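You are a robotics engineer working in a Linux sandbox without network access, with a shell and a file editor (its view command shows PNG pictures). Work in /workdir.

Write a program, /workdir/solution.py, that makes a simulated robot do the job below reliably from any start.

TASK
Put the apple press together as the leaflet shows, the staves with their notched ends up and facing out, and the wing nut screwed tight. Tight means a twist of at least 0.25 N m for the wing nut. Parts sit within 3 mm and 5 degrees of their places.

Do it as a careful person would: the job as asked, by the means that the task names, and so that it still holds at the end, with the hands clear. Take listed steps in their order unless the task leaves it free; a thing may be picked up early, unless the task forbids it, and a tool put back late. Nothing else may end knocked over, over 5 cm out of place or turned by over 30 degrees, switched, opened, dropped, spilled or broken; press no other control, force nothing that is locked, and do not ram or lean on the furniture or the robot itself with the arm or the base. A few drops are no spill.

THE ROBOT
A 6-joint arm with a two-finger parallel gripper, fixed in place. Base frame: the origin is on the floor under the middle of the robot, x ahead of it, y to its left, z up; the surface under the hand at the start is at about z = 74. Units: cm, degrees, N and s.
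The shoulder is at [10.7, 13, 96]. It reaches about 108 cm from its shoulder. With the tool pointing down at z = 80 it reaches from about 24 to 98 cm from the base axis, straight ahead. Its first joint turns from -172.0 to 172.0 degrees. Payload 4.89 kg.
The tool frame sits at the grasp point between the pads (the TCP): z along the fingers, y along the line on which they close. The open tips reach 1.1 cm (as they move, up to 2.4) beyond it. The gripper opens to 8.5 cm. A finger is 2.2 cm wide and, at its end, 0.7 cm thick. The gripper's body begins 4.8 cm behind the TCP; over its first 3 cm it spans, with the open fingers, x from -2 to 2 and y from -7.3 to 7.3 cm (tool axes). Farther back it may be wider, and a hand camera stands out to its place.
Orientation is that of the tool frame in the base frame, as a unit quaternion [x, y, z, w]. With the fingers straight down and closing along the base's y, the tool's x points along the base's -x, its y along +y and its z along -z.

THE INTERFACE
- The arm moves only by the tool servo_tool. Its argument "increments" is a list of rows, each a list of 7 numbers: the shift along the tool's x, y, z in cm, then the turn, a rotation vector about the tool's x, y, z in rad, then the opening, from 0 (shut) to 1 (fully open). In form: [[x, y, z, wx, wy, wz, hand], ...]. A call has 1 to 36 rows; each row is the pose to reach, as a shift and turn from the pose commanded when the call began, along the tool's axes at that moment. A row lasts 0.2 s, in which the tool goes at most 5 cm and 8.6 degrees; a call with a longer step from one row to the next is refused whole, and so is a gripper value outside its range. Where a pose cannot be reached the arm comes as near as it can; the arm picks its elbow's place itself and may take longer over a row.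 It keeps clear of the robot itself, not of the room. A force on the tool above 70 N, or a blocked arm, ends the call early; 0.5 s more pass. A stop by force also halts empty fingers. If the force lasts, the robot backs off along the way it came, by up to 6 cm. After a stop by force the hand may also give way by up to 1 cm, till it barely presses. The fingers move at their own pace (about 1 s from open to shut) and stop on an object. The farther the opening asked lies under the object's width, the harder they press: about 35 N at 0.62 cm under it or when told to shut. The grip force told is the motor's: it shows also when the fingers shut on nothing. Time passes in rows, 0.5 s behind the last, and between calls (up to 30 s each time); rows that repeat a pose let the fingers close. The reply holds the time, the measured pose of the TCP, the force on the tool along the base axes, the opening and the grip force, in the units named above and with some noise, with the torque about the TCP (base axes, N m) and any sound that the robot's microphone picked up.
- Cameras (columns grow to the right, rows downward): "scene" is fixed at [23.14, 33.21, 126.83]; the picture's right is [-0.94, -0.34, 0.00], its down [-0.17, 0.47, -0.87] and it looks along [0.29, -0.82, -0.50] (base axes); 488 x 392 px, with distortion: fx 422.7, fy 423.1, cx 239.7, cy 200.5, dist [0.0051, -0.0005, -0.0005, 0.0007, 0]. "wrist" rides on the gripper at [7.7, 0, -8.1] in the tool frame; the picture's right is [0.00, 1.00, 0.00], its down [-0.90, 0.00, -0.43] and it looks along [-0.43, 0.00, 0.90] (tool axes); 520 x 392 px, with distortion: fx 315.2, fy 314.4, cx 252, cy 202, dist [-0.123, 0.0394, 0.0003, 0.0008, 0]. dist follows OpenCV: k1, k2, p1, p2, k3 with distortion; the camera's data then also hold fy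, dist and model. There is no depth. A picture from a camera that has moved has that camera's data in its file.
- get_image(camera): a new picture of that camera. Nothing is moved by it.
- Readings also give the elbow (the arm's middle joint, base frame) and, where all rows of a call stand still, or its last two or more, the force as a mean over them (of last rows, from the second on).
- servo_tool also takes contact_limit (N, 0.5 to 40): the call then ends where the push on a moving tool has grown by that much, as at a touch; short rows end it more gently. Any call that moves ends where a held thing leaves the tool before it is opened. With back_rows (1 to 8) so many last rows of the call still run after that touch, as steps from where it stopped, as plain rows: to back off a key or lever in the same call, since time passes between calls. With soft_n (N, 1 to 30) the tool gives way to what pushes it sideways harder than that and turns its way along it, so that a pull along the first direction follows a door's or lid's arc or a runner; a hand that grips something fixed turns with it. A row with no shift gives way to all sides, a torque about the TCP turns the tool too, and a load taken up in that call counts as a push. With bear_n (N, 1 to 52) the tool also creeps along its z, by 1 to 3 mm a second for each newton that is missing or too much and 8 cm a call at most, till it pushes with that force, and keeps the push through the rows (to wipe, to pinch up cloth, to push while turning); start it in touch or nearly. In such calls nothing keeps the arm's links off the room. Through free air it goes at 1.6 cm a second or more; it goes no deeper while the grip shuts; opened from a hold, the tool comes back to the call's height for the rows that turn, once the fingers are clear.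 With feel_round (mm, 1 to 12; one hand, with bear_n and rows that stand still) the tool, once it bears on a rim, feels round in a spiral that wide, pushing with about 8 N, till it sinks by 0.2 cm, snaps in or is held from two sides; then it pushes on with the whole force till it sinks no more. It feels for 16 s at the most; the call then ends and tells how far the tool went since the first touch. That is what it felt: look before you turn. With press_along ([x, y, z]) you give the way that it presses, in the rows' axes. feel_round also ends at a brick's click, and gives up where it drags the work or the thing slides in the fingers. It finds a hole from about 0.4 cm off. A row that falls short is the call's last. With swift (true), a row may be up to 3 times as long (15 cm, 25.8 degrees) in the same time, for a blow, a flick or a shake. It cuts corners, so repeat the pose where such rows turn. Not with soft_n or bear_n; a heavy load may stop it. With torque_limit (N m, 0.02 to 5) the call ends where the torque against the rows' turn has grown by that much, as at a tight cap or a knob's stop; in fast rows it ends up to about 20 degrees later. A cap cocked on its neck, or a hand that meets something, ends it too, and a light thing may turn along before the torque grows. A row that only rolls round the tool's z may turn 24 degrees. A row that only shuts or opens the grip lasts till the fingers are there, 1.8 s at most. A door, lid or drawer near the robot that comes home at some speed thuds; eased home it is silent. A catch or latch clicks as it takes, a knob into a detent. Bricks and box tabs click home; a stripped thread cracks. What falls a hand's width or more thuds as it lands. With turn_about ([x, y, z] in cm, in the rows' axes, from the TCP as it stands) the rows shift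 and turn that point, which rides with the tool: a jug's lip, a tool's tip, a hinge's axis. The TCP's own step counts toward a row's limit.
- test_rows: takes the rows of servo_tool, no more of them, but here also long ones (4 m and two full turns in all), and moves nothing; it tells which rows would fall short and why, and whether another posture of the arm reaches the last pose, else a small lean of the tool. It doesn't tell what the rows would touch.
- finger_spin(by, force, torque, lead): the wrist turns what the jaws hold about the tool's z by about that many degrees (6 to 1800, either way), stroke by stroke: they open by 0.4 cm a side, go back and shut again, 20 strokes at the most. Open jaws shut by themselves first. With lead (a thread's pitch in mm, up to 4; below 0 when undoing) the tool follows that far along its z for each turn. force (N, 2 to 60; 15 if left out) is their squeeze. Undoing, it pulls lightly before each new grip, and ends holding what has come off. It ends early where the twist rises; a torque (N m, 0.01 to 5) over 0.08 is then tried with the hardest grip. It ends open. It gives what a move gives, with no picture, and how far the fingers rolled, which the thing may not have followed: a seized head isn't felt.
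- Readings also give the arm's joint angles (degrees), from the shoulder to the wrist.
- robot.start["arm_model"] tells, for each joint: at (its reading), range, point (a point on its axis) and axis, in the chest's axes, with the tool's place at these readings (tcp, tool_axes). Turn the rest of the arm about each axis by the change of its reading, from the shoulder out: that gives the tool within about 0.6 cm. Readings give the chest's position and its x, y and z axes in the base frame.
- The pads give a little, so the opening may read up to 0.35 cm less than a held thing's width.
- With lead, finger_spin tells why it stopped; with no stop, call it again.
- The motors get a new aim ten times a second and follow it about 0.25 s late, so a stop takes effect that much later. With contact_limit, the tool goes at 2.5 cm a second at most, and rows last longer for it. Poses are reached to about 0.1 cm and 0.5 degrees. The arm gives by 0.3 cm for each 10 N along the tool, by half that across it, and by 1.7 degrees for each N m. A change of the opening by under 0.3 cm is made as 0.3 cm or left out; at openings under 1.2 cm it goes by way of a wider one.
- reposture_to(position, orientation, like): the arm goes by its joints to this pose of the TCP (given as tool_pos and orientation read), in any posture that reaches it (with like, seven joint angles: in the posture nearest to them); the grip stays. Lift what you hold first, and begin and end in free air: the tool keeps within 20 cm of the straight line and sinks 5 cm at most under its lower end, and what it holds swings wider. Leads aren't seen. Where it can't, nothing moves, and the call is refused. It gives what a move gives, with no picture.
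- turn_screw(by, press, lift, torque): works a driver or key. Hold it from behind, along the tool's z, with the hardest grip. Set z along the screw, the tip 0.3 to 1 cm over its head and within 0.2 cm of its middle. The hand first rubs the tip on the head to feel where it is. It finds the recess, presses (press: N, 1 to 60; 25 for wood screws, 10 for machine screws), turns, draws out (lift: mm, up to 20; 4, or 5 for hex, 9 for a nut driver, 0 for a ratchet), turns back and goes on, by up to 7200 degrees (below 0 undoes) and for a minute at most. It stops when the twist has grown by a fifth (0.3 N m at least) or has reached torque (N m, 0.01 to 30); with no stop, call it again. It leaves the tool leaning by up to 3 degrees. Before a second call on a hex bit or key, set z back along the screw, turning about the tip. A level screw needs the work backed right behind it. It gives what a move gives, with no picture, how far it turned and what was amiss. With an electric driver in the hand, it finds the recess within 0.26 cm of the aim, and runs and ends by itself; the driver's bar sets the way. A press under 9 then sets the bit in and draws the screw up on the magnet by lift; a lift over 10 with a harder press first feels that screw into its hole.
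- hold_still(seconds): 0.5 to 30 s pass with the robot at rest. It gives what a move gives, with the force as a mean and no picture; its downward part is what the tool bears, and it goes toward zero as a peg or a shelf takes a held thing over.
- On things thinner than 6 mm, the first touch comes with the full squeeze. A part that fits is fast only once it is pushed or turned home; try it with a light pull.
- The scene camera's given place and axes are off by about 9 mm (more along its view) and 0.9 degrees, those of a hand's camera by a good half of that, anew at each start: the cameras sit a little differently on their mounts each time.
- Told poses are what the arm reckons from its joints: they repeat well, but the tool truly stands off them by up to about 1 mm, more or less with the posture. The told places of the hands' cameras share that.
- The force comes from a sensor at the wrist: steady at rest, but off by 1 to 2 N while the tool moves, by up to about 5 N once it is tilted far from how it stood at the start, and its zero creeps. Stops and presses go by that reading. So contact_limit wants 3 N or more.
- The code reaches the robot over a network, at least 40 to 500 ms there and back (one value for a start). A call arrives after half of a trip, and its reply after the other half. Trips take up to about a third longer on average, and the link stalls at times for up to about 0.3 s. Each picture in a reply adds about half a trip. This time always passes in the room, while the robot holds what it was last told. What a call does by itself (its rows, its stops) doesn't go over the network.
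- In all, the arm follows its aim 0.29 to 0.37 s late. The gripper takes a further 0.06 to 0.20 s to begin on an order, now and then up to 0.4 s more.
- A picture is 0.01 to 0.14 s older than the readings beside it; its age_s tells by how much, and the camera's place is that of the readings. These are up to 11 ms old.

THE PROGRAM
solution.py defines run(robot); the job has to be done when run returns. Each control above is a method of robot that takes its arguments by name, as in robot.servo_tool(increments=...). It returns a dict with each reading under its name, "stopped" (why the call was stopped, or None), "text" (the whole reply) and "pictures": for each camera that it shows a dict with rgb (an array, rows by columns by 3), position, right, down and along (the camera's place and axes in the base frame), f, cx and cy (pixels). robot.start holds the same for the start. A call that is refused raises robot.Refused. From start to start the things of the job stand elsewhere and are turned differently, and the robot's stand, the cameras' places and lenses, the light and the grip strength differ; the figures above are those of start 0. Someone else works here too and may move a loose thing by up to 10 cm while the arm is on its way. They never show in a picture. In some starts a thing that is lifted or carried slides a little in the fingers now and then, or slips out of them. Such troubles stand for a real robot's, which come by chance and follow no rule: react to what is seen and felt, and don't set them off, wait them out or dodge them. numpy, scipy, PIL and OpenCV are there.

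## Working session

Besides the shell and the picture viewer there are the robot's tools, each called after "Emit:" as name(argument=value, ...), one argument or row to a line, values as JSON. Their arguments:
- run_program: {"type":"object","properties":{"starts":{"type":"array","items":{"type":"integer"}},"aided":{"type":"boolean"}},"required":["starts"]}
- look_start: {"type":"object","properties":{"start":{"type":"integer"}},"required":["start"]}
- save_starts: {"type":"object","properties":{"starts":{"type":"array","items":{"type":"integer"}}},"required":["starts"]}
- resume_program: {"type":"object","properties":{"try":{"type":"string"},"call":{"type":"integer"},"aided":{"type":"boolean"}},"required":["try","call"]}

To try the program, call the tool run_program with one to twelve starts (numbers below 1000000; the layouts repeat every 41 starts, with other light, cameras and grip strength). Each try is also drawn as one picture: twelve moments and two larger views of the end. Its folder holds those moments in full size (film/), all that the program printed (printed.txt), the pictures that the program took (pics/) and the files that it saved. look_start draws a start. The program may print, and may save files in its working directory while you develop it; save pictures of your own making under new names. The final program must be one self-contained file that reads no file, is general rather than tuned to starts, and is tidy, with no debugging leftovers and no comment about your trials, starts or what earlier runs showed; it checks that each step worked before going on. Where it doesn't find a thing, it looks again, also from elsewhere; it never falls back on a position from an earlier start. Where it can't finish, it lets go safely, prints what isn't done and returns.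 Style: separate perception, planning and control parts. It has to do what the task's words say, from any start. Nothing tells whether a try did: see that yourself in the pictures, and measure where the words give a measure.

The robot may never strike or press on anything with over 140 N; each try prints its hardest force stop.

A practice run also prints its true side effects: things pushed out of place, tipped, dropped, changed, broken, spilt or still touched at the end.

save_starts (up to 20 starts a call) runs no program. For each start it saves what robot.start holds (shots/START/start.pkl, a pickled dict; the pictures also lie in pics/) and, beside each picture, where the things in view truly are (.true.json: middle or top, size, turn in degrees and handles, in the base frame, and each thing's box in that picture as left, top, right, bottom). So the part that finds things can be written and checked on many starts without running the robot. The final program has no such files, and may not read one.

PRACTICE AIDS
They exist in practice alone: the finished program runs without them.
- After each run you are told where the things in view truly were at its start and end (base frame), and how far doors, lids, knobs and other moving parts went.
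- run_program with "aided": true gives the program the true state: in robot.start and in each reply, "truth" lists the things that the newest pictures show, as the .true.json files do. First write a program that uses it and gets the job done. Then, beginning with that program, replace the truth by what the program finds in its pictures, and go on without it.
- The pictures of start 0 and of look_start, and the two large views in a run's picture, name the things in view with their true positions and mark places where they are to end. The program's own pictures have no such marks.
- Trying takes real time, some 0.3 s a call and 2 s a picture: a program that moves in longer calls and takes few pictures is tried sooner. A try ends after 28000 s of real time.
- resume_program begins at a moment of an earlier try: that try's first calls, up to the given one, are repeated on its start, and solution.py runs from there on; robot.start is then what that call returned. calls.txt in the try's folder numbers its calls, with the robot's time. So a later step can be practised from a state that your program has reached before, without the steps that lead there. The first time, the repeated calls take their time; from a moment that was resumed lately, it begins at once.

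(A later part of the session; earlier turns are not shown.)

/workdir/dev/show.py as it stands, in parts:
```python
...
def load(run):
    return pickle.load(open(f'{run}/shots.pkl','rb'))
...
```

```bash
cd /workdir/dev; cat src/f_arm.py src/g_job.py
```

```text
# =============================================================================
# Control: moving the arm and working the gripper
# =============================================================================


class Setback(Exception):
    """A step did not come off; it may be tried again."""


class Arm:
    """The robot's arm.

    All rows count from the pose last commanded, which is not told; aim is the estimate of it.
    After a touch it is known only roughly, and each move through free air then improves it.
    """

    def __init__(self, robot):
        self.robot, self.reading, self.eye = robot, robot.start, Eye()
        self.aim, self.jaws, self.samples = self.pose, WIDEST, 1

    @property
    def pose(self):
        return frame(Rotation.from_quat(self.reading["orientation"]).as_matrix(), self.reading["tool_pos"])

    @property
    def opening(self):
        return self.reading["opening"]

    def rows(self, poses):
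        """The poses as rows of the servo; turns run on smoothly past half a circle."""
        rows, last = [], np.zeros(3)
        for pose in poses:
            twist = to_twist(inverse(self.aim) @ pose)
            other_way = twist[3:] * (1 - 2 * np.pi / max(np.linalg.norm(twist[3:]), 1e-9))
            last = min(twist[3:], other_way, key=lambda turning: np.linalg.norm(turning - last))
            rows.append([*map(float, twist[:3]), *map(float, last), self.jaws / WIDEST])
        return rows

    def follow(self, poses, **options):
        """Goes through the poses; returns why it was stopped, if it was."""
        for first in range(0, len(poses), 20):
            batch = poses[first:first + 20]
            self.reading = self.robot.servo_tool(increments=self.rows(batch), **options)
            if self.reading["stopped"] or "bear_n" in options or "soft_n" in options:
                self.aim, self.samples = self.pose, 0
                return self.reading["stopped"]
            self.aim = batch[-1]
        return None

    def fly(self, poses):
        """Goes through the poses in free air."""
        stopped = self.follow(poses)
        if stopped or gap(self.pose, poses[-1])[0] > 1.5:
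            raise Setback(stopped or "the arm fell short of its way")
        self.samples = min(self.samples + 1, 6)
        self.aim = between(self.aim, self.pose, 1 / self.samples)

    def can_follow(self, poses):
        picked = np.unique(np.linspace(0, len(poses) - 1, 30).astype(int))
        return "would fall short" not in self.robot.test_rows(increments=self.rows(poses[picked]))

    def glide(self, pose, spacing=2.0):
        self.fly(straight(self.aim, pose, spacing))

    def feel_toward(self, pose, spacing, limit, **options):
        """Moves toward a pose until the push has grown by the limit; returns whether it was stopped."""
        return bool(self.follow(straight(self.aim, pose, spacing), contact_limit=limit, **options))

    def line_up(self, pose, point):
        """Goes to a pose, with a point that rides on the tool exactly over its place."""
        self.glide(pose, 0.5)
        for _ in range(3):
            error = carry(self.pose, point) - carry(pose, point)
            if np.hypot(*error[:2]) < 0.04:
                break
            self.aim = shift(*error) @ pose
            self.follow([pose])

    def roll(self, degrees, **options):
        """Turns about the tool's own axis."""
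        angles = np.linspace(0, degrees, int(abs(degrees) / 20) + 2)[1:]
        return self.follow([self.aim @ turn("z", angle) for angle in angles], **options)

    def bear_down(self, force, **options):
        """Pushes straight down with a force."""
        return self.follow([self.aim] * 3, bear_n=force, press_along=[*map(float, -self.aim[2, :3])], **options)

    def set_jaws(self, opening):
        self.jaws = float(np.clip(opening, 0, WIDEST))
        return self.follow([self.aim] * 2)

    def force(self):
        """The force on the tool at rest."""
        self.reading = self.robot.hold_still(seconds=0.5)
        return np.array(self.reading["mean force"], float)

    def picture(self):
        Picture.time = self.reading["t"]  #D
        return Picture(self.robot.get_image(camera="wrist")["pictures"]["wrist"], self.eye, self.opening)
# =============================================================================
# The job
# =============================================================================


class Bench:
    """What stands where on the table, and the looking that keeps this true."""

    def __init__(self, arm):
        self.arm, self.things, self.base, self.clutter = arm, [], None, []

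    def obstacles(self, without=None):
        return [thing for thing in self.things + self.clutter if thing is not without]

    def travel(self, goal, held=None, opening=None):
        """Takes the hand to a pose by a free route; returns whether there was one."""
        arm = self.arm
        jaws = max(arm.opening, opening or 0)
        for path in itertools.islice(routes(arm.aim, goal, jaws, self.obstacles(), held), 4):
            if arm.can_follow(path):
                if opening is not None:
                    arm.jaws = opening
                arm.fly(path)
                return True
        return False

    def look_at(self, point, distance, heading, dip):
        for view in views_near(point, distance, heading, dip)[:8]:
            if self.travel(view, opening=WIDEST):
                return [self.arm.picture()]
        return []

    def survey(self, middle):
        arm, pictures = self.arm, []
        arm.glide(aloft(arm.aim, 114), 4)
        for view in survey_views(middle):
            if self.travel(view, opening=WIDEST):
                pictures.append(arm.picture())
        arm.eye.balance([picture.raw for picture in pictures])
        volume = Volume(pictures, *AREA, cell=1.0)
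        self.base = base = Thing(BASE, volume.candidates(BASE, resting(BASE), ALL_WAYS, 1)[0])
        fit(base, in_view(base, pictures), reaches=(14, 10, 6, 4, 3), calibrate=True)
        self.things = [base] + find(LEAFLET, volume, pictures, [base], least=0.2)
        close = []
        for side, dip in ((-95, 70), (0, 50), (95, 70)):
            close += self.look_at(carry(base.pose, 5 * UP), 33, bearing(base.middle) + side, dip)
        pictures = close + pictures
        fit(base, in_view(base, pictures), reaches=(12, 8, 5, 3), calibrate=True)
        base.pose = best_fit(BASE, base.pose @ spins(45), close, reaches=(3, 2))[0].pose
        share = fit(base, in_view(base, pictures), reaches=(3, 2, 2), calibrate=True)
        log("base", share)  #D
        volume = Volume(pictures, *AREA)
        for shape in LOOKS:
            if shape is not LEAFLET:
                rests = [resting(NUT, turn("x", 90))] if shape is NUT else None
                self.things += find(shape, volume, pictures, self.things, 8 if shape is STAVE else 1, rests)
        self.clutter = [Thing(Clutter(pictures, self.things), np.eye(4))]

    def confirm(self, part, pictures):
        """Whether the last picture shows the part about where it was; all of them then refine its pose."""
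        look, others = LOOKS[part.shape], [thing for thing in self.things if thing is not part]
        poses = [spun(part.pose, part.shape, degrees) for degrees in look.spins]
        seen, share = best_fit(part.shape, poses, pictures[-1:], others, look.reaches)
        log("  confirm", part.shape.name, round(share, 2), off(part.pose, seen.pose))  #D
        if share < 0.5:
            overlay("%03d_lost" % self.arm.reading["t"], pictures[-1], [seen], others=others)  #D
            return False
        if len(pictures) > 1 and np.linalg.norm(seen.middle - part.middle) < 0.5:
            seen = best_fit(part.shape, [part.pose, seen.pose], pictures, others, (3, 2))[0]
        part.pose = seen.pose
        return True

    def look_for(self, part):
        """Finds a part again, round about where it was."""
        others = [thing for thing in self.things if thing is not part]
        point, pictures = part.middle * [1, 1, 0] + (TABLE + 2) * UP, []
        for side, dip in ((-50, 68), (50, 68), (0, 55), (140, 75)):
            pictures += self.look_at(point, 40, bearing(point) + side, dip)
            if len(pictures) >= 2:
                volume = Volume(pictures, point[:2] - 25, point[:2] + 25)
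                rests = [resting(NUT, turn("x", 90)), resting(NUT)] if part.shape is NUT else None
                for seen in find(part.shape, volume, pictures, others, 1, rests, 0.55):
                    part.pose = seen.pose
                    return True
        return False


class Job:
    def __init__(self, robot):
        self.arm = Arm(robot)
        self.bench = Bench(self.arm)
        self.done = []

    def take(self, part, move):
        arm, bench = self.arm, self.bench
        planned, pictures = part.pose @ move.hold, []
        clear, jaws = planned @ shift(z=-STAND_OFF), jaws_round(move.grasp, True)
        if not bench.travel(clear, opening=jaws):
            raise Setback("no way to the " + part.shape.name)
        for back in (4.0, 0.0):
            pictures.append(arm.picture())
            if not bench.confirm(part, pictures):
                arm.glide(clear)
                bench.look_for(part)
                raise Setback("moved")
            move = adapted(move, part, planned)
            distance, angle = gap(planned, part.pose @ move.hold)
            if distance > 1.0 or angle > 10:
                arm.glide(clear)
                raise Setback("changed")
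            if back:
                arm.glide(part.pose @ move.hold @ shift(z=-back), 1.0)
            elif arm.feel_toward(part.pose @ move.hold, 0.5, 5):
                say(arm, "touched")  #D
                arm.glide(clear)
                raise Setback("touched")
        slack = to_twist(inverse(arm.pose) @ part.pose @ move.hold) * [1, 0, 1, 0, 1, 0]
        held = Load(part.shape, from_twist(slack) @ inverse(move.hold))
        arm.set_jaws(0)
        say(arm, "shut")  #D
        if abs(arm.opening - move.grasp.width) > 0.5:
            arm.set_jaws(jaws)
            arm.glide(clear)
            raise Setback("no grip")
        held.remember(arm.picture())
        bench.things.remove(part)
        arm.glide(raised(arm.aim, 2.5), 1.0)
        return held, move

    def put(self, part, held, move):
        arm, bench = self.arm, self.bench
        if part.shape is NUT and move.final:
            targets = move.target @ spins(10)
            roll = joints_for(targets @ inverse(held.pose))[:, 5]
            move = move._replace(target=targets[np.nanargmin(np.abs(roll + 155))])
        if not bench.travel(raised(move.target, move.entry + 1.5) @ inverse(held.pose), held):
            raise SystemError("no way to the press")
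        picture = arm.picture()
        held.check(picture)
        target = move.target
        if move.final:
            seen = Thing(BASE, bench.base.pose.copy())
            others = bench.things[1:] + [Thing(held.shape, picture.tool @ held.pose)]
            share = fit(seen, [picture], [0.15, 0.15, 0.003, 0.0005, 0.0005, 0.02], others=others)
            log("  base", round(share, 2), off(bench.base.pose, seen.pose))  #D
            target = seen.pose @ inverse(bench.base.pose) @ target
        goal = target @ inverse(held.pose)
        if part.shape is NUT and move.final:
            return self.screw(part, held, goal)
        arm.line_up(raised(goal, move.entry + 0.4), held.pose[:3, 3])
        log("   near", loc(target, arm.pose @ held.pose))  #D
        stops = 0
        while stops < 4:
            short = arm.pose[2, 3] - goal[2, 3]
            if short > move.entry - 0.5:
                stopped = arm.feel_toward(raised(arm.aim, move.entry - 0.8 - short), 0.2, 4 + 3 * stops)
            elif short > 1.2:
                stopped = arm.feel_toward(raised(arm.aim, 0.6 - short), 0.5, 7 + 2 * stops)
            else:
                stopped = arm.feel_toward(raised(arm.aim, -0.8 - short), 0.2, 6 + 2 * stops)
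            short = arm.pose[2, 3] - goal[2, 3]
            stops += stopped
            say(arm, "down %s" % loc(target, arm.pose @ held.pose))  #D
            if stopped and short < 0.3 or short < -0.5:
                break
        log("   height", (arm.pose @ held.pose)[2, 3] - TABLE)  #D
        if short > 0.8:
            raise SystemError("missed")
        arm.set_jaws(jaws_round(move.grasp, False))
        arm.glide(arm.aim @ shift(z=-STAND_OFF))
        part.pose = move.target
        bench.things.append(part)
        overlay("%03d_left" % self.arm.reading["t"], arm.picture(), [part], others=bench.things)  #D

    def screw(self, part, held, goal):
        arm = self.arm
        arm.line_up(raised(goal, 0.9), held.pose[:3, 3])
        arm.feel_toward(raised(arm.aim, -1.8), 0.15, 4)
        say(arm, "nut touch %s" % off(goal, arm.pose))  #D
        top, turned, stroke = arm.pose[2, 3], 0, 250
        for _ in range(20):
            start = arm.pose
            stopped = arm.roll(stroke, bear_n=4, soft_n=2, torque_limit=0.2)
            say(arm, "turn %s %s" % (off(goal, arm.pose)[:3], arm.reading["wrist_torque"]))  #D
            if stopped:
                break
            turned, stroke = turned + stroke, 180
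            centre = (start[:2, 3] + arm.pose[:2, 3]) / 2
            upright = flat(*centre, heading_of(arm.pose), top - 0.15 - PITCH * turned / 360) @ turn("x", 180)
            arm.set_jaws(NUT_SPAN + 1.4)
            arm.fly([upright @ turn("z", -angle) for angle in range(0, 181, 20)])
            arm.set_jaws(0)
        for _ in range(10):
            arm.roll(3)
            log("   twist", arm.reading["wrist_torque"])  #D
            if arm.reading["wrist_torque"][2] > 0.42:
                break
        arm.set_jaws(NUT_SPAN + 1.4)
        arm.glide(raised(arm.aim, 10))

    def mount(self, parts, places):
        bench = self.bench
        for _ in range(6):
            moves = [(plan_move(part, places, bench.obstacles()), part) for part in parts]
            move, part = min(moves, key=lambda pair: pair[0].cost)
            if move.cost > EASY:
                move = plan_move(part, places, bench.obstacles(), bench.clutter[0].shape.table)
            log(part.shape.name, part.middle, "cost", round(move.cost, 1), move.final, "lean", lean_of(part.pose @ move.hold).round())  #D
            if not np.isfinite(move.cost):
                raise SystemError("no plan")
            try:
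                self.put(part, *self.take(part, move))
            except Setback as setback:
                log("setback", setback)  #D
                if part not in bench.things:  #D
                    log(self.arm.reading["text"])  #D
                    self.arm.picture()  #D
                    self.arm.robot.hold_still(seconds=2)  #D
                    raise SystemError("lost")  #D
                continue
            if move.final:
                self.done.append(part)
                return part
        raise SystemError("gave up")

    def loose(self, shape):
        return [thing for thing in self.bench.things if thing.shape is shape and thing not in self.done]

    def steps(self):
        base = self.bench.base
        yield STRAINER, lambda: [raised(base.pose, FLOOR)]
        for _ in range(8):
            pockets = [base.pose @ spin @ shift(STAVE_MIDDLE, 0, FLOOR) for spin in spins(45)]
            yield STAVE, lambda: [p for p in pockets if all(gap(p, d.pose)[0] > 1 for d in self.done)]
        yield HOOP, lambda: [raised(base.pose, FLOOR + STAVE_SHOULDER) @ turn("z", 90)]
        yield FOLLOWER, lambda: [raised(base.pose, 5.4)]
        yield BLOCK, lambda: [raised(base.pose, 14.6) @ turn("z", 90)]
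        yield COLLAR, lambda: [raised(base.pose, 17.0)]
        yield NUT, lambda: [raised(base.pose, THREAD_START) @ spin for spin in spins(30)[:6]]
```

```bash
cd /workdir/dev; cat x_common.py x2.py build.py off.py data.py show.py t14.py; ls ../runs/022_start1 ../runs/022_start1/* | head -80
```

```text
import pickle,time
np.set_printoptions(precision=2,suppress=True,linewidth=170)
log=print
def overlay(name,pic,things,held=(),others=(),k=2):
    E=[Edges(pic,t,2,others,False) for t in things]+[Edges(pic,t,2,(),True) for t in held]
    im=cv2.resize(pic.raw[:,:,::-1].copy(),None,fx=k,fy=k,interpolation=cv2.INTER_CUBIC)
    for e in E:
        if not len(e.points): continue
        for p,r,w in zip(pic.lens(carry(e.view(),e.points)),np.abs(e.misfit()),e.weight):
            cv2.circle(im,tuple(np.round(((p+.5)*k-.5)*8).astype(int).tolist()),8,(0,255,0) if r<1 and w>.5 else (255,0,255),-1,cv2.LINE_AA,3)
    cv2.imwrite(name+'.jpg',im)
def off(a,b):
    d=inverse(a)@b; t=to_twist(d); return np.r_[b[:3,3]-a[:3,3],np.degrees(a[:3,:3]@t[3:])]
def loc(a,b):
    t=to_twist(inverse(a)@b); return np.r_[t[:3],np.degrees(t[3:])]
def say(arm,tag):
    r=arm.reading; print('  ',tag,'t',r['t'],'STOP' if 'as much as was asked' in (r['stopped'] or '') else r['stopped'] or '',r['contact_force'],r['opening'],r.get('sound',''))
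SHAPES={s.name:s for s in (BASE,STAVE,STRAINER,HOOP,FOLLOWER,BLOCK,COLLAR,NUT,LEAFLET,HOLDER)}
class Counted:
    def __init__(s,robot): s.r,s.n,s.start,s.Refused=robot,0,robot.start,robot.Refused
    def __getattr__(s,k):
        def f(**a):
            s.n+=1; return getattr(s.r,k)(**a)
        return f
def save_state(job):
    b,a=job.bench,job.arm
    pickle.dump(dict(things=[(t.shape.name,t.pose,t in job.done) for t in b.things],mount=a.eye.mount,grey=a.eye.grey,aim=a.aim,jaws=a.jaws,n=a.robot.n,
        clutter={k:(v.corners if k=='table' else v) for k,v in b.clutter[0].shape.__dict__.items()}),open('state_%d.pkl'%a.robot.n,'wb'))
    print('STATE',a.robot.n,'t',a.reading['t'])
def load_state(job,path):
    d=pickle.load(open(path,'rb')); b,a=job.bench,job.arm
    b.things=[Thing(SHAPES[n],p) for n,p,_ in d['things']]; b.base=b.things[0]
    job.done=[t for t,x in zip(b.things,d['things']) if x[2]]
    a.eye.mount,a.eye.grey,a.aim,a.jaws=d['mount'],d['grey'],d['aim'],d['jaws']
    if hasattr(a.robot,'n'): a.robot.n=d['n']
    c=Clutter.__new__(Clutter); c.__dict__.update(d['clutter']); c.table=Solid(c.table); b.clutter=[Thing(c,np.eye(4))]
RESUME=None
def run(robot):
    job=Job(Counted(robot))
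    if RESUME: load_state(job,RESUME)
    else:
        sc=robot.start['pictures']['scene']
        g=np.array(sc['position'])+np.array(sc['along'])*(80-sc['position'][2])/sc['along'][2]
        job.bench.survey(bearing(g)); print([t.shape.name for t in job.bench.things])
    try:
        for shape,places in itertools.islice(job.steps(),len(job.done),None):
            save_state(job); job.mount(job.loose(shape),places())
        save_state(job)
    except SystemError as e: print('END',e)
    print(' '*1600)
"""usage: build.py [--final] [extra dev files]"""
import glob,sys
final='--final' in sys.argv
files=sorted(glob.glob('/workdir/dev/src/*.py'))+[a for a in sys.argv[1:] if a!='--final']
parts=[open(f).read().rstrip('\n') for f in files]
text='\n\n\n'.join(parts)+'\n'
if final: text=''.join(l for l in text.splitlines(True) if not l.rstrip().endswith('#D'))
open('/workdir/solution.py','w').write(text)
from data import *
g=src(); globals().update(g); exec(open('/workdir/dev/x_common.py').read())
class Fake:
    start={'orientation':[0,1,0,0],'tool_pos':[58,-5,106],'opening':8.5}
def offline(path):
    job=Job(Fake()); load_state(job,'/workdir/runs/'+path); return job
import sys,glob,pickle,json,numpy as np,cv2
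sys.path.insert(0,'/workdir/dev')
from show import pics,sheet,crop
def src(*names):
    g={}
    for f in sorted(glob.glob('/workdir/dev/src/*.py')):
        if not names or f.split('/')[-1][0] in names: exec(compile(open(f).read(),f,'exec'),g)
    return g
def truth(start):
    T={}
    for o in json.load(open(f'/workdir/shots/{start%41}/pics/000_scene.true.json'))['things']: T.setdefault(o['name'],[]).append(o)
    return T
def survey(start):
    run=glob.glob(f'/workdir/runs/01[0-2]_start{start}')[-1]
    S=pickle.load(open(run+'/shots.pkl','rb')); P=pics(run)[1:]
    T=truth(start)
    for t,r in S:
        for o in r['truth']:
            if o['name'] not in T: T[o['name']]=[o]
    return [p for p,(t,r) in zip(P,S) if t=='survey'],[p for p,(t,r) in zip(P,S) if t=='calib'],T
STARTS=[3,5,12,14,15,21,24,28,32,33,37,39]
import sys,pickle,cv2,numpy as np
def load(run):
    return pickle.load(open(f'{run}/shots.pkl','rb'))
def sheet(ims,cols,name):
    ims=list(ims)
    while len(ims)%cols: ims.append(np.zeros_like(ims[0]))
    cv2.imwrite(name,np.vstack([np.hstack(ims[i:i+cols]) for i in range(0,len(ims),cols)]))
import glob,json,os
def pics(run,cam='wrist'):
    out=[]
    for f in sorted(glob.glob(f'{run}/pics/*_{cam}.png')):
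        c=json.load(open(f[:-3]+'json')); c={k:(np.array(v) if isinstance(v,list) else v) for k,v in c.items()}
        c['rgb']=cv2.imread(f)[:,:,::-1].copy(); c['name']=os.path.basename(f); out.append(c)
    return out
def crop(c,u,v,w,h,k):
    M=np.array([[k,0,-k*(u-w/2)],[0,k,-k*(v-h/2)]],float)
    return cv2.warpAffine(c['rgb'][:,:,::-1].copy(),M,(int(w*k),int(h*k)),flags=cv2.INTER_CUBIC)
def proj(c,P):
    P=np.asarray(P,float).reshape(-1,3); Q=(P-c['position'])@np.array([c['right'],c['down'],c['along']]).T
    x,y=Q[:,0]/Q[:,2],Q[:,1]/Q[:,2]; k1,k2,p1,p2,_=c['dist']; r=x*x+y*y; g=1+k1*r+k2*r*r
    return np.c_[c['f']*(x*g+2*p1*x*y+p2*(r+2*x*x))+c['cx'],c['fy']*(y*g+p1*(r+2*y*y)+2*p2*x*y)+c['cy']]
def ortho(c,o,ex,ey,w,h,k):
    """resample the picture on the plane through o: ex to the right, ey up, k px per cm, with a cm grid of ticks"""
    a=(np.arange(int(w*k))+.5)/k-w/2; b=h/2-(np.arange(int(h*k))+.5)/k
    P=np.asarray(o,float)+a[None,:,None]*np.asarray(ex,float)+b[:,None,None]*np.asarray(ey,float)
    U=proj(c,P).reshape(len(b),len(a),2).astype(np.float32)
    im=cv2.remap(c['rgb'][:,:,::-1].copy(),U[...,0],U[...,1],cv2.INTER_CUBIC)
    for i in range(-int(w/2),int(w/2)+1):
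        for j in range(-int(h/2),int(h/2)+1):
            cv2.circle(im,(int((i+w/2)*k),int((h/2-j)*k)),2 if i or j else 4,(255,255,0),-1)
    return im
from t7 import *
import sys
table=box((15,95),(-115,15),(0,200))
def sim(s):
    things=true_things(truth(s)); base=things[0]; done=[]; out=[]
    def mount(shape,places):
        parts=[t for t in things if t.shape is shape and t not in done]
        if not parts: out.append('?'); return
        for hop in range(3):
            moves=[(plan_move(p,places,things),p) for p in parts]
            move,part=min(moves,key=lambda m:m[0].cost)
            if move.cost>EASY: move=plan_move(part,places,things,table)
            if not np.isfinite(move.cost): out.append('INF'); return
            out.append('%s%.1f/%d'%('' if move.final else 'H',move.cost,180-lean_of(part.pose@move.hold)))
            part.pose=move.target
            if move.final: done.append(part); return
    mount(STRAINER,[raised(base.pose,FLOOR)]); out.append('|')
    for _ in range(8):
        pockets=[base.pose@sp@shift(STAVE_MIDDLE,0,FLOOR) for sp in spins(45)]
        mount(STAVE,[p for p in pockets if all(gap(p,d.pose)[0]>1 for d in done)])
    out.append('|')
    mount(HOOP,[raised(base.pose,11.6)@turn('z',90)]); mount(FOLLOWER,[raised(base.pose,5.4)]); mount(BLOCK,[raised(base.pose,14.6)@turn('z',90)]); mount(COLLAR,[raised(base.pose,17)])
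    print(s,' '.join(out),flush=True)
if __name__=='__main__':
    from multiprocessing import Pool
    Pool(2).map(sim,[int(a) for a in sys.argv[1:]] or range(40),1)
../runs/022_start1/0082_grip.jpg
../runs/022_start1/0087_held.jpg
../runs/022_start1/0118_grip.jpg
../runs/022_start1/0127_held.jpg
../runs/022_start1/0151_grip.jpg
../runs/022_start1/0155_held.jpg
../runs/022_start1/0177_grip.jpg
../runs/022_start1/0185_held.jpg
../runs/022_start1/0213_grip.jpg
../runs/022_start1/0218_held.jpg
../runs/022_start1/0237_grip.jpg
../runs/022_start1/0245_held.jpg
../runs/022_start1/0271_grip.jpg
../runs/022_start1/0276_held.jpg
../runs/022_start1/0295_grip.jpg
../runs/022_start1/0299_held.jpg
../runs/022_start1/0326_grip.jpg
../runs/022_start1/0336_held.jpg
../runs/022_start1/106_left.jpg
../runs/022_start1/139_left.jpg
../runs/022_start1/164_left.jpg
../runs/022_start1/199_left.jpg
../runs/022_start1/226_left.jpg
../runs/022_start1/257_left.jpg
../runs/022_start1/284_left.jpg
../runs/022_start1/313_left.jpg
../runs/022_start1/calls.txt
../runs/022_start1/film.png
../runs/022_start1/printed.txt
../runs/022_start1/solution.py
../runs/022_start1/state_100.pkl
../runs/022_start1/state_125.pkl
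../runs/022_start1/state_144.pkl
../runs/022_start1/state_165.pkl
../runs/022_start1/state_184.pkl
../runs/022_start1/state_207.pkl
../runs/022_start1/state_37.pkl
../runs/022_start1/state_60.pkl
../runs/022_start1/state_82.pkl

../runs/022_start1:
0082_grip.jpg
0087_held.jpg
0118_grip.jpg
0127_held.jpg
0151_grip.jpg
0155_held.jpg
0177_grip.jpg
0185_held.jpg
0213_grip.jpg
0218_held.jpg
0237_grip.jpg
0245_held.jpg
0271_grip.jpg
0276_held.jpg
0295_grip.jpg
0299_held.jpg
0326_grip.jpg
0336_held.jpg
106_left.jpg
139_left.jpg
164_left.jpg
199_left.jpg
226_left.jpg
257_left.jpg
284_left.jpg
313_left.jpg
calls.txt
film
film.png
pics
printed.txt
solution.py
state_100.pkl
state_125.pkl
state_144.pkl
state_165.pkl
state_184.pkl
state_207.pkl
state_37.pkl
```

```bash
cd /workdir/runs; for s in 1 2 4; do echo == $s; grep -E "gripped|held|base|near|height|END|^stave|^strainer" 022_start$s/printed.txt | cut -c1-110; done; ls 022_start2 022_start4 | grep jpg | tr '\n' ' '
```

```text
== 1
base 0.9258508439258724
['base', 'leaflet', 'stave holder', 'follower', 'block', 'hoop', 'strainer', 'collar', 'wing nut', 'stave', 's
strainer [ 69.72 -57.48  75.15] cost 2.0 True lean 142.0
  gripped 1.0 [ 0.01  0.    0.05 -0.1   0.23  0.07]
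  held 0.96 [ 0.01 -0.   -0.   -0.01 -0.02 -0.02]
  base 0.85 [-0.03  0.02 -0.    0.    0.    0.13]
   near [ 0.03 -0.04 17.28 -0.02 -0.1   0.02]
   height 2.978957688460781
stave [87.99 -2.88 79.5 ] cost 0.5 True lean 140.0
  gripped 0.78 [ 0.03  0.11  0.03  0.2  -0.17 -0.09]
  held 0.78 [-0.03 -0.01 -0.   -0.07  0.17 -0.19]
  base 0.67 [ 0.01 -0.01  0.    0.   -0.01 -0.23]
   near [ 0.05 -0.02  2.   -0.24  0.08  0.09]
   height 2.967740416123519
stave [ 56.43 -51.23  79.5 ] cost 0.5 True lean 140.0
  gripped 0.59 [-0.01  0.11 -0.02  0.11  0.07  0.01]
  held 0.63 [-0.01 -0.06  0.09  0.56  0.06  0.07]
  base 0.71 [ 0.02 -0.02  0.    0.    0.   -0.07]
   near [ 0.01 -0.02  2.05  0.03 -0.08 -0.23]
   height 3.1270899306721276
stave [73.27 13.55 79.5 ] cost 0.5 True lean 140.0
  gripped 0.79 [ 0.02  0.01  0.07 -0.12 -0.13 -0.21]
  held 0.85 [-0.01 -0.02 -0.05  0.26  0.06  0.11]
  base 0.65 [-0.01  0.02 -0.    0.   -0.    0.48]
   near [-0.03 -0.07  1.98 -0.04  0.04  0.09]
   height 2.9746921351329974
stave [ 57.92 -19.55  79.5 ] cost 0.5 True lean 140.0
  gripped 0.74 [ 0.03 -0.03 -0.    0.19 -0.14 -0.07]
  held 0.68 [-0.02  0.02  0.06 -0.91  0.04 -0.16]
  base 0.72 [-0.    0.01  0.   -0.    0.   -0.01]
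   near [-0.02 -0.03  1.97 -0.13  0.2  -0.03]
   height 3.0751733111567177
stave [59.92  3.39 79.5 ] cost 1.7 True lean 156.0
  gripped 0.79 [ 0.04  0.11 -0.07 -0.13 -0.18 -0.07]
  held 0.23 [-0.02 -0.   -0.    0.03  0.1  -0.04]
  base 0.71 [ 0.01 -0.01  0.    0.    0.    0.26]
   near [ 0.03 -0.    1.99  0.05  0.24  0.15]
   height 3.0149598198657515
stave [45.9   0.04 79.5 ] cost 1.7 True lean 156.0
  gripped 0.85 [ 0.02  0.14 -0.07 -0.05 -0.09 -0.2 ]
  held 0.44 [ 0.01  0.02 -0.01  0.06 -0.   -0.02]
  base 0.75 [ 0.   -0.01  0.   -0.    0.    0.18]
   near [-0.02  0.03  1.98 -0.    0.22 -0.35]
   height 2.995606287819797
stave [ 78.59 -21.22  79.5 ] cost 1.7 True lean 156.0
  gripped 0.92 [-0.04 -0.04 -0.07  0.    0.32 -0.14]
  held 0.53 [ 0.02  0.01  0.01 -0.04 -0.08  0.01]
  base 0.7 [-0.04  0.04 -0.    0.   -0.    0.51]
   near [-0.04  0.    1.89 -0.05 -0.37  0.05]
   height 3.0342164173869577
stave [ 48.26 -16.58  79.5 ] cost 1.8 True lean 156.0
  gripped 0.87 [-0.03  0.12 -0.09  0.09  0.25 -0.15]
  held 0.43 [-0.03 -0.37  0.06 -1.69  0.19  0.07]
  base 0.78 [-0.04  0.02  0.   -0.    0.    0.52]
   near [ 0.02  0.01  1.99  0.16 -0.13 -0.09]
   height 4.805216144851187
END missed
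== 2
base 0.857170336836168
['base', 'leaflet', 'stave holder', 'follower', 'block', 'hoop', 'strainer', 'collar', 'wing nut', 'stave', 's
strainer [ 71.6  -18.67  75.15] cost 2.0 True lean 142.0
  gripped 0.98 [ 0.1  -0.06  0.   -0.    0.26  0.01]
  held 0.95 [-0.    0.01  0.   -0.03 -0.02 -0.04]
  base 0.66 [-0.04  0.05 -0.    0.    0.    0.13]
   near [-0.04 -0.   17.3  -0.12 -0.08 -0.17]
   height 3.0049645559278986
stave [64.9   2.09 79.5 ] cost 0.5 True lean 140.0
  gripped 0.66 [-0.05 -0.16  0.1  -1.03  0.3  -0.16]
  held 0.63 [-0.08 -0.06 -0.12  1.06  0.48 -0.14]
  base 0.49 [ 0.04 -0.07 -0.   -0.01  0.01  0.13]
   near [-0.04  0.02  2.09  0.32  0.06  0.07]
   height 2.9135091901978996
stave [52.48 -2.59 79.5 ] cost 0.5 True lean 140.0
  gripped 0.66 [ 0.03  0.06 -0.03 -0.03 -0.23  0.04]
  held 0.59 [-0.03 -0.05  0.02  0.1   0.22 -0.04]
  base 0.52 [-0.07  0.   -0.   -0.    0.01  0.13]
   near [-0.02  0.    2.    0.02  0.21 -0.16]
   height 3.0050435562980056
stave [71.68 28.3  79.5 ] cost 0.5 True lean 140.0
  gripped 0.71 [-0.06 -0.19  0.05 -0.78  0.41 -0.16]
  held 0.85 [ 0.01 -0.01 -0.08  0.7  -0.14  0.04]
  base 0.52 [-0.04  0.05 -0.    0.    0.   -0.15]
   near [-0.03 -0.02  2.08 -0.12 -0.08  0.13]
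   height 2.9256087844234315
stave [83.21 30.79 79.5 ] cost 1.6 True lean 140.0
  gripped 0.84 [ 0.   -0.11 -0.06  0.03 -0.   -0.08]
  held 0.63 [-0.02  0.03  0.01  0.03  0.01  0.07]
  base 0.58 [-0.06  0.01 -0.   -0.    0.   -0.51]
   near [-0.   -0.02  2.    0.24 -0.23 -0.25]
   height 3.0076471966218747
stave [88.82 13.03 79.5 ] cost 1.8 True lean 156.0
  gripped 0.75 [-0.01 -0.08  0.08 -0.97  0.02 -0.01]
  held 0.37 [-0.17  0.23 -0.07  1.64  0.87  0.1 ]
  base 0.62 [ 0.01 -0.01 -0.   -0.    0.   -0.19]
   near [ 0.07 -0.02  2.02  0.1   0.05 -0.15]
   height 2.9410553723458435
stave [44.31 29.16 79.5 ] cost 2.1 True lean 156.0
  gripped 0.65 [-0.05  0.04 -0.04 -0.66  0.36  0.11]
  held 0.51 [ 0.01  0.01 -0.11 -0.77 -0.04 -0.07]
  base 0.57 [ 0.01 -0.07 -0.   -0.    0.    0.23]
   near [-0.   -0.02  1.95 -0.04 -0.04 -0.12]
   height 2.912577930071606
stave [49.65 30.72 79.5 ] cost 1.7 True lean 156.0
  gripped 0.79 [ 0.06  0.16 -0.02  0.24 -0.2   0.13]
  held 0.23 [-0.06 -0.42  0.05 -2.05  0.26 -0.07]
  base 0.72 [-0.04 -0.05 -0.   -0.   -0.   -0.39]
   near [-0.03 -0.    1.96 -0.04  0.14  0.12]
   height 4.445621820607386
END missed
== 4
base 0.9107497738873211
['base', 'leaflet', 'stave holder', 'follower', 'block', 'hoop', 'strainer', 'collar', 'wing nut', 'stave', 's
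strainer [60.69 57.2  75.15] cost 2.0 True lean 142.0
  gripped 0.96 [ 0.02  0.06  0.06 -0.09  0.2   0.08]
  held 0.95 [ 0.    0.   -0.    0.    0.02  0.01]
  base 0.73 [-0.06 -0.    0.   -0.    0.   -0.01]
   near [-0.01  0.03 17.33 -0.11  0.01 -0.01]
   height 3.037996640261852
stave [12.62 74.02 79.5 ] cost 0.5 True lean 140.0
  gripped 0.84 [ 0.02  0.03  0.04  0.25 -0.15 -0.14]
  held 0.82 [-0.03 -0.03  0.01 -0.62  0.18 -0.07]
  base 0.49 [ 0.02 -0.09  0.   -0.01  0.    0.15]
   near [-0.01 -0.04  1.98 -0.04 -0.18  0.08]
   height 2.994963409394586
stave [26.86 72.75 79.5 ] cost 0.5 True lean 140.0
  gripped 0.79 [ 0.01 -0.19  0.   -0.15  0.05 -0.07]
  held 0.62 [-0.03  0.08  0.12 -0.77  0.11  0.04]
  base 0.59 [ 0.11 -0.02 -0.   -0.01 -0.    0.02]
   near [ 0.02 -0.04  1.96 -0.15  0.09 -0.04]
   height 3.113294751515582
stave [21.35 46.25 79.5 ] cost 0.5 True lean 140.0
  gripped 0.33 [-0.14  0.26  0.08  0.63  0.3   0.11]
  held 0.76 [ 0.11 -0.26  0.03 -1.12 -0.18 -0.18]
  base 0.53 [-0.06 -0.02 -0.    0.    0.    0.02]
   near [-0.    0.1   2.07  0.07  0.2   0.02]
   height 4.74855428752349
END missed
0084_grip.jpg 0089_held.jpg 0125_grip.jpg 0129_held.jpg 0164_grip.jpg 0174_held.jpg 0199_grip.jpg 0210_held.jpg 0231_grip.jpg 0237_held.jpg 0259_grip.jpg 0273_held.jpg 0301_grip.jpg 0309_held.jpg 0333_grip.jpg 0342_held.jpg 108_left.jpg 144_left.jpg 185_left.jpg 220_left.jpg 248_left.jpg 288_left.jpg 321_left.jpg 0085_grip.jpg 0090_held.jpg 0120_grip.jpg 0130_held.jpg 0155_grip.jpg 0165_held.jpg 0194_grip.jpg 0202_held.jpg 107_left.jpg 143_left.jpg 176_left.jpg 
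```

```bash
cd /workdir/runs; python3 -c "
import cv2,numpy as np,glob
fs=sorted(glob.glob('022_start1/*_grip.jpg'))[-2:]+sorted(glob.glob('022_start1/*_held.jpg'))[-2:]
ims=[cv2.imread(f)[200:,170:870] for f in fs]
cv2.imwrite('../v/a.jpg',np.vstack([np.hstack(ims[:2]),np.hstack(ims[2:])]))
"
```

```text
(no output)
```

View /workdir/v/a.jpg

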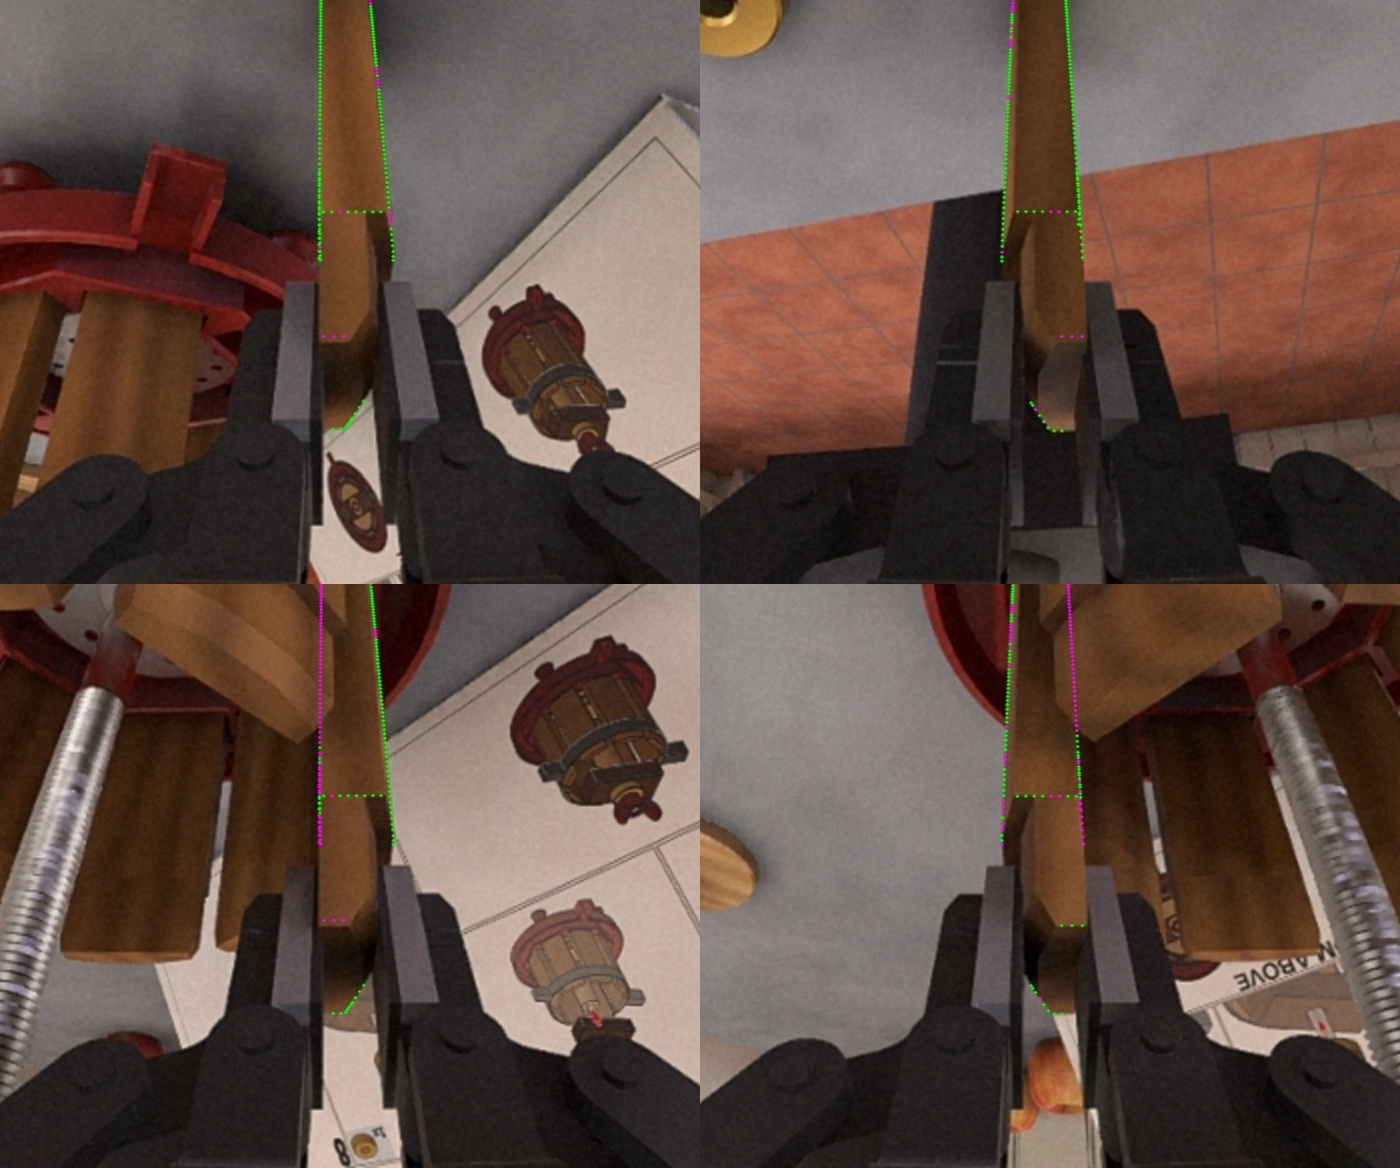

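```bash
cd /workdir/runs; grep -E "gripped|held|height|END|^stave|^strainer|setback|stopped|heard" 022_start3/printed.txt | cut -c1-150; tail -12 022_start3/calls.txt | cut -c1-200; python3 -c "
import json
d=json.load(open('/workdir/shots/3/pics/000_scene.true.json'))
print(d.keys()); [print(o) for o in d['things'] if o['name'] in ('stave','wing nut','press base','base')][:3]
" | cut -c1-300 | head -5; ls 022_start3/pics | tail -3
```

```text
strainer [ 63.55 -50.85  75.15] cost 2.0 True lean 142.0
  gripped 1.0 [ 0.05  0.05  0.09  0.12 -0.    0.09]
  held 0.98 [-0.   -0.    0.   -0.01 -0.   -0.03]
   height 2.9942768592771074
stave [ 32.28 -30.41  79.5 ] cost 0.5 True lean 140.0
  gripped 0.74 [ 0.01 -0.13  0.1  -0.83 -0.05 -0.04]
  held 0.91 [-0.02 -0.03 -0.07  0.54  0.1   0.15]
   height 2.939111501315878
stave [ 62.2  -36.35  79.5 ] cost 0.5 True lean 140.0
setback moved
stave [ 62.19 -36.37  79.5 ] cost 0.5 True lean 140.0
  gripped 0.71 [ 0.02  0.13  0.04  0.09  0.02 -0.04]
  held 0.77 [-0.08 -0.25 -0.03 -1.02  0.38  0.02]
   height 3.4359669120674994
stave [ 41.91 -26.71  79.5 ] cost 0.5 True lean 140.0
  gripped 0.89 [ 0.05  0.1   0.01  0.19 -0.24 -0.15]
  held 0.81 [-0.03 -0.05  0.07  0.61  0.14  0.08]
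   height 3.0770320210185247
stave [ 59.67 -41.99  79.5 ] cost 1.6 True lean 140.0
  gripped 0.77 [-0.02 -0.09  0.06 -0.45  0.13  0.06]
  held 0.58 [ 0.01 -0.02 -0.03  0.2  -0.04  0.11]
   height 2.9423577305597206
stave [ 67.57 -20.29  79.5 ] cost 1.6 True lean 140.0
  gripped 0.86 [ 0.02 -0.11  0.08 -0.55 -0.12 -0.01]
setback stopped in row 7: the held thing left the tool; the commanded pose is now the measured one
heard: thud
stopped in row 7: the held thing left the tool; the commanded pose is now the measured one
END lost
159 264.9 s servo_tool
160 264.9 s get_image
161 266.8 s servo_tool
162 266.9 s get_image
163 269.7 s servo_tool
164 271.4 s servo_tool
165 271.5 s get_image
166 272.9 s servo_tool
167 273.0 s test_rows
168 275.0 s servo_tool
169 275.1 s get_image
170 277.6 s hold_still
dict_keys(['time_s', 'things'])
{'name': 'press base', 'centre': [40.1, -46.3, 84.0], 'size': [19.0, 21.3, 20.0], 'yaw': 178.0, 'tilt': 0, 'foot_top_z': [74.0, 93.9], 'box': [242, 131, 322, 225]}
{'name': 'wing nut', 'centre': [67.2, -29.9, 75.2], 'size': [5.6, 2.4, 3.4], 'yaw': 22.0, 'tilt': 90, 'foot_top_z': [74.0, 76.4], 'box': [136, 223, 161, 237]}
193_wrist.png
197_wrist.json
197_wrist.png
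```

```bash
cd /workdir/runs; python3 -c "
import cv2,numpy as np,glob
fs=[sorted(glob.glob('022_start1/*_held.jpg'))[-1],sorted(glob.glob('022_start2/*_held.jpg'))[-1],sorted(glob.glob('022_start4/*_grip.jpg'))[-1]]
ims=[cv2.imread(f)[:620,300:760] for f in fs]
cv2.imwrite('../v/a.jpg',np.hstack(ims))
"
```

```text
(no output)
```

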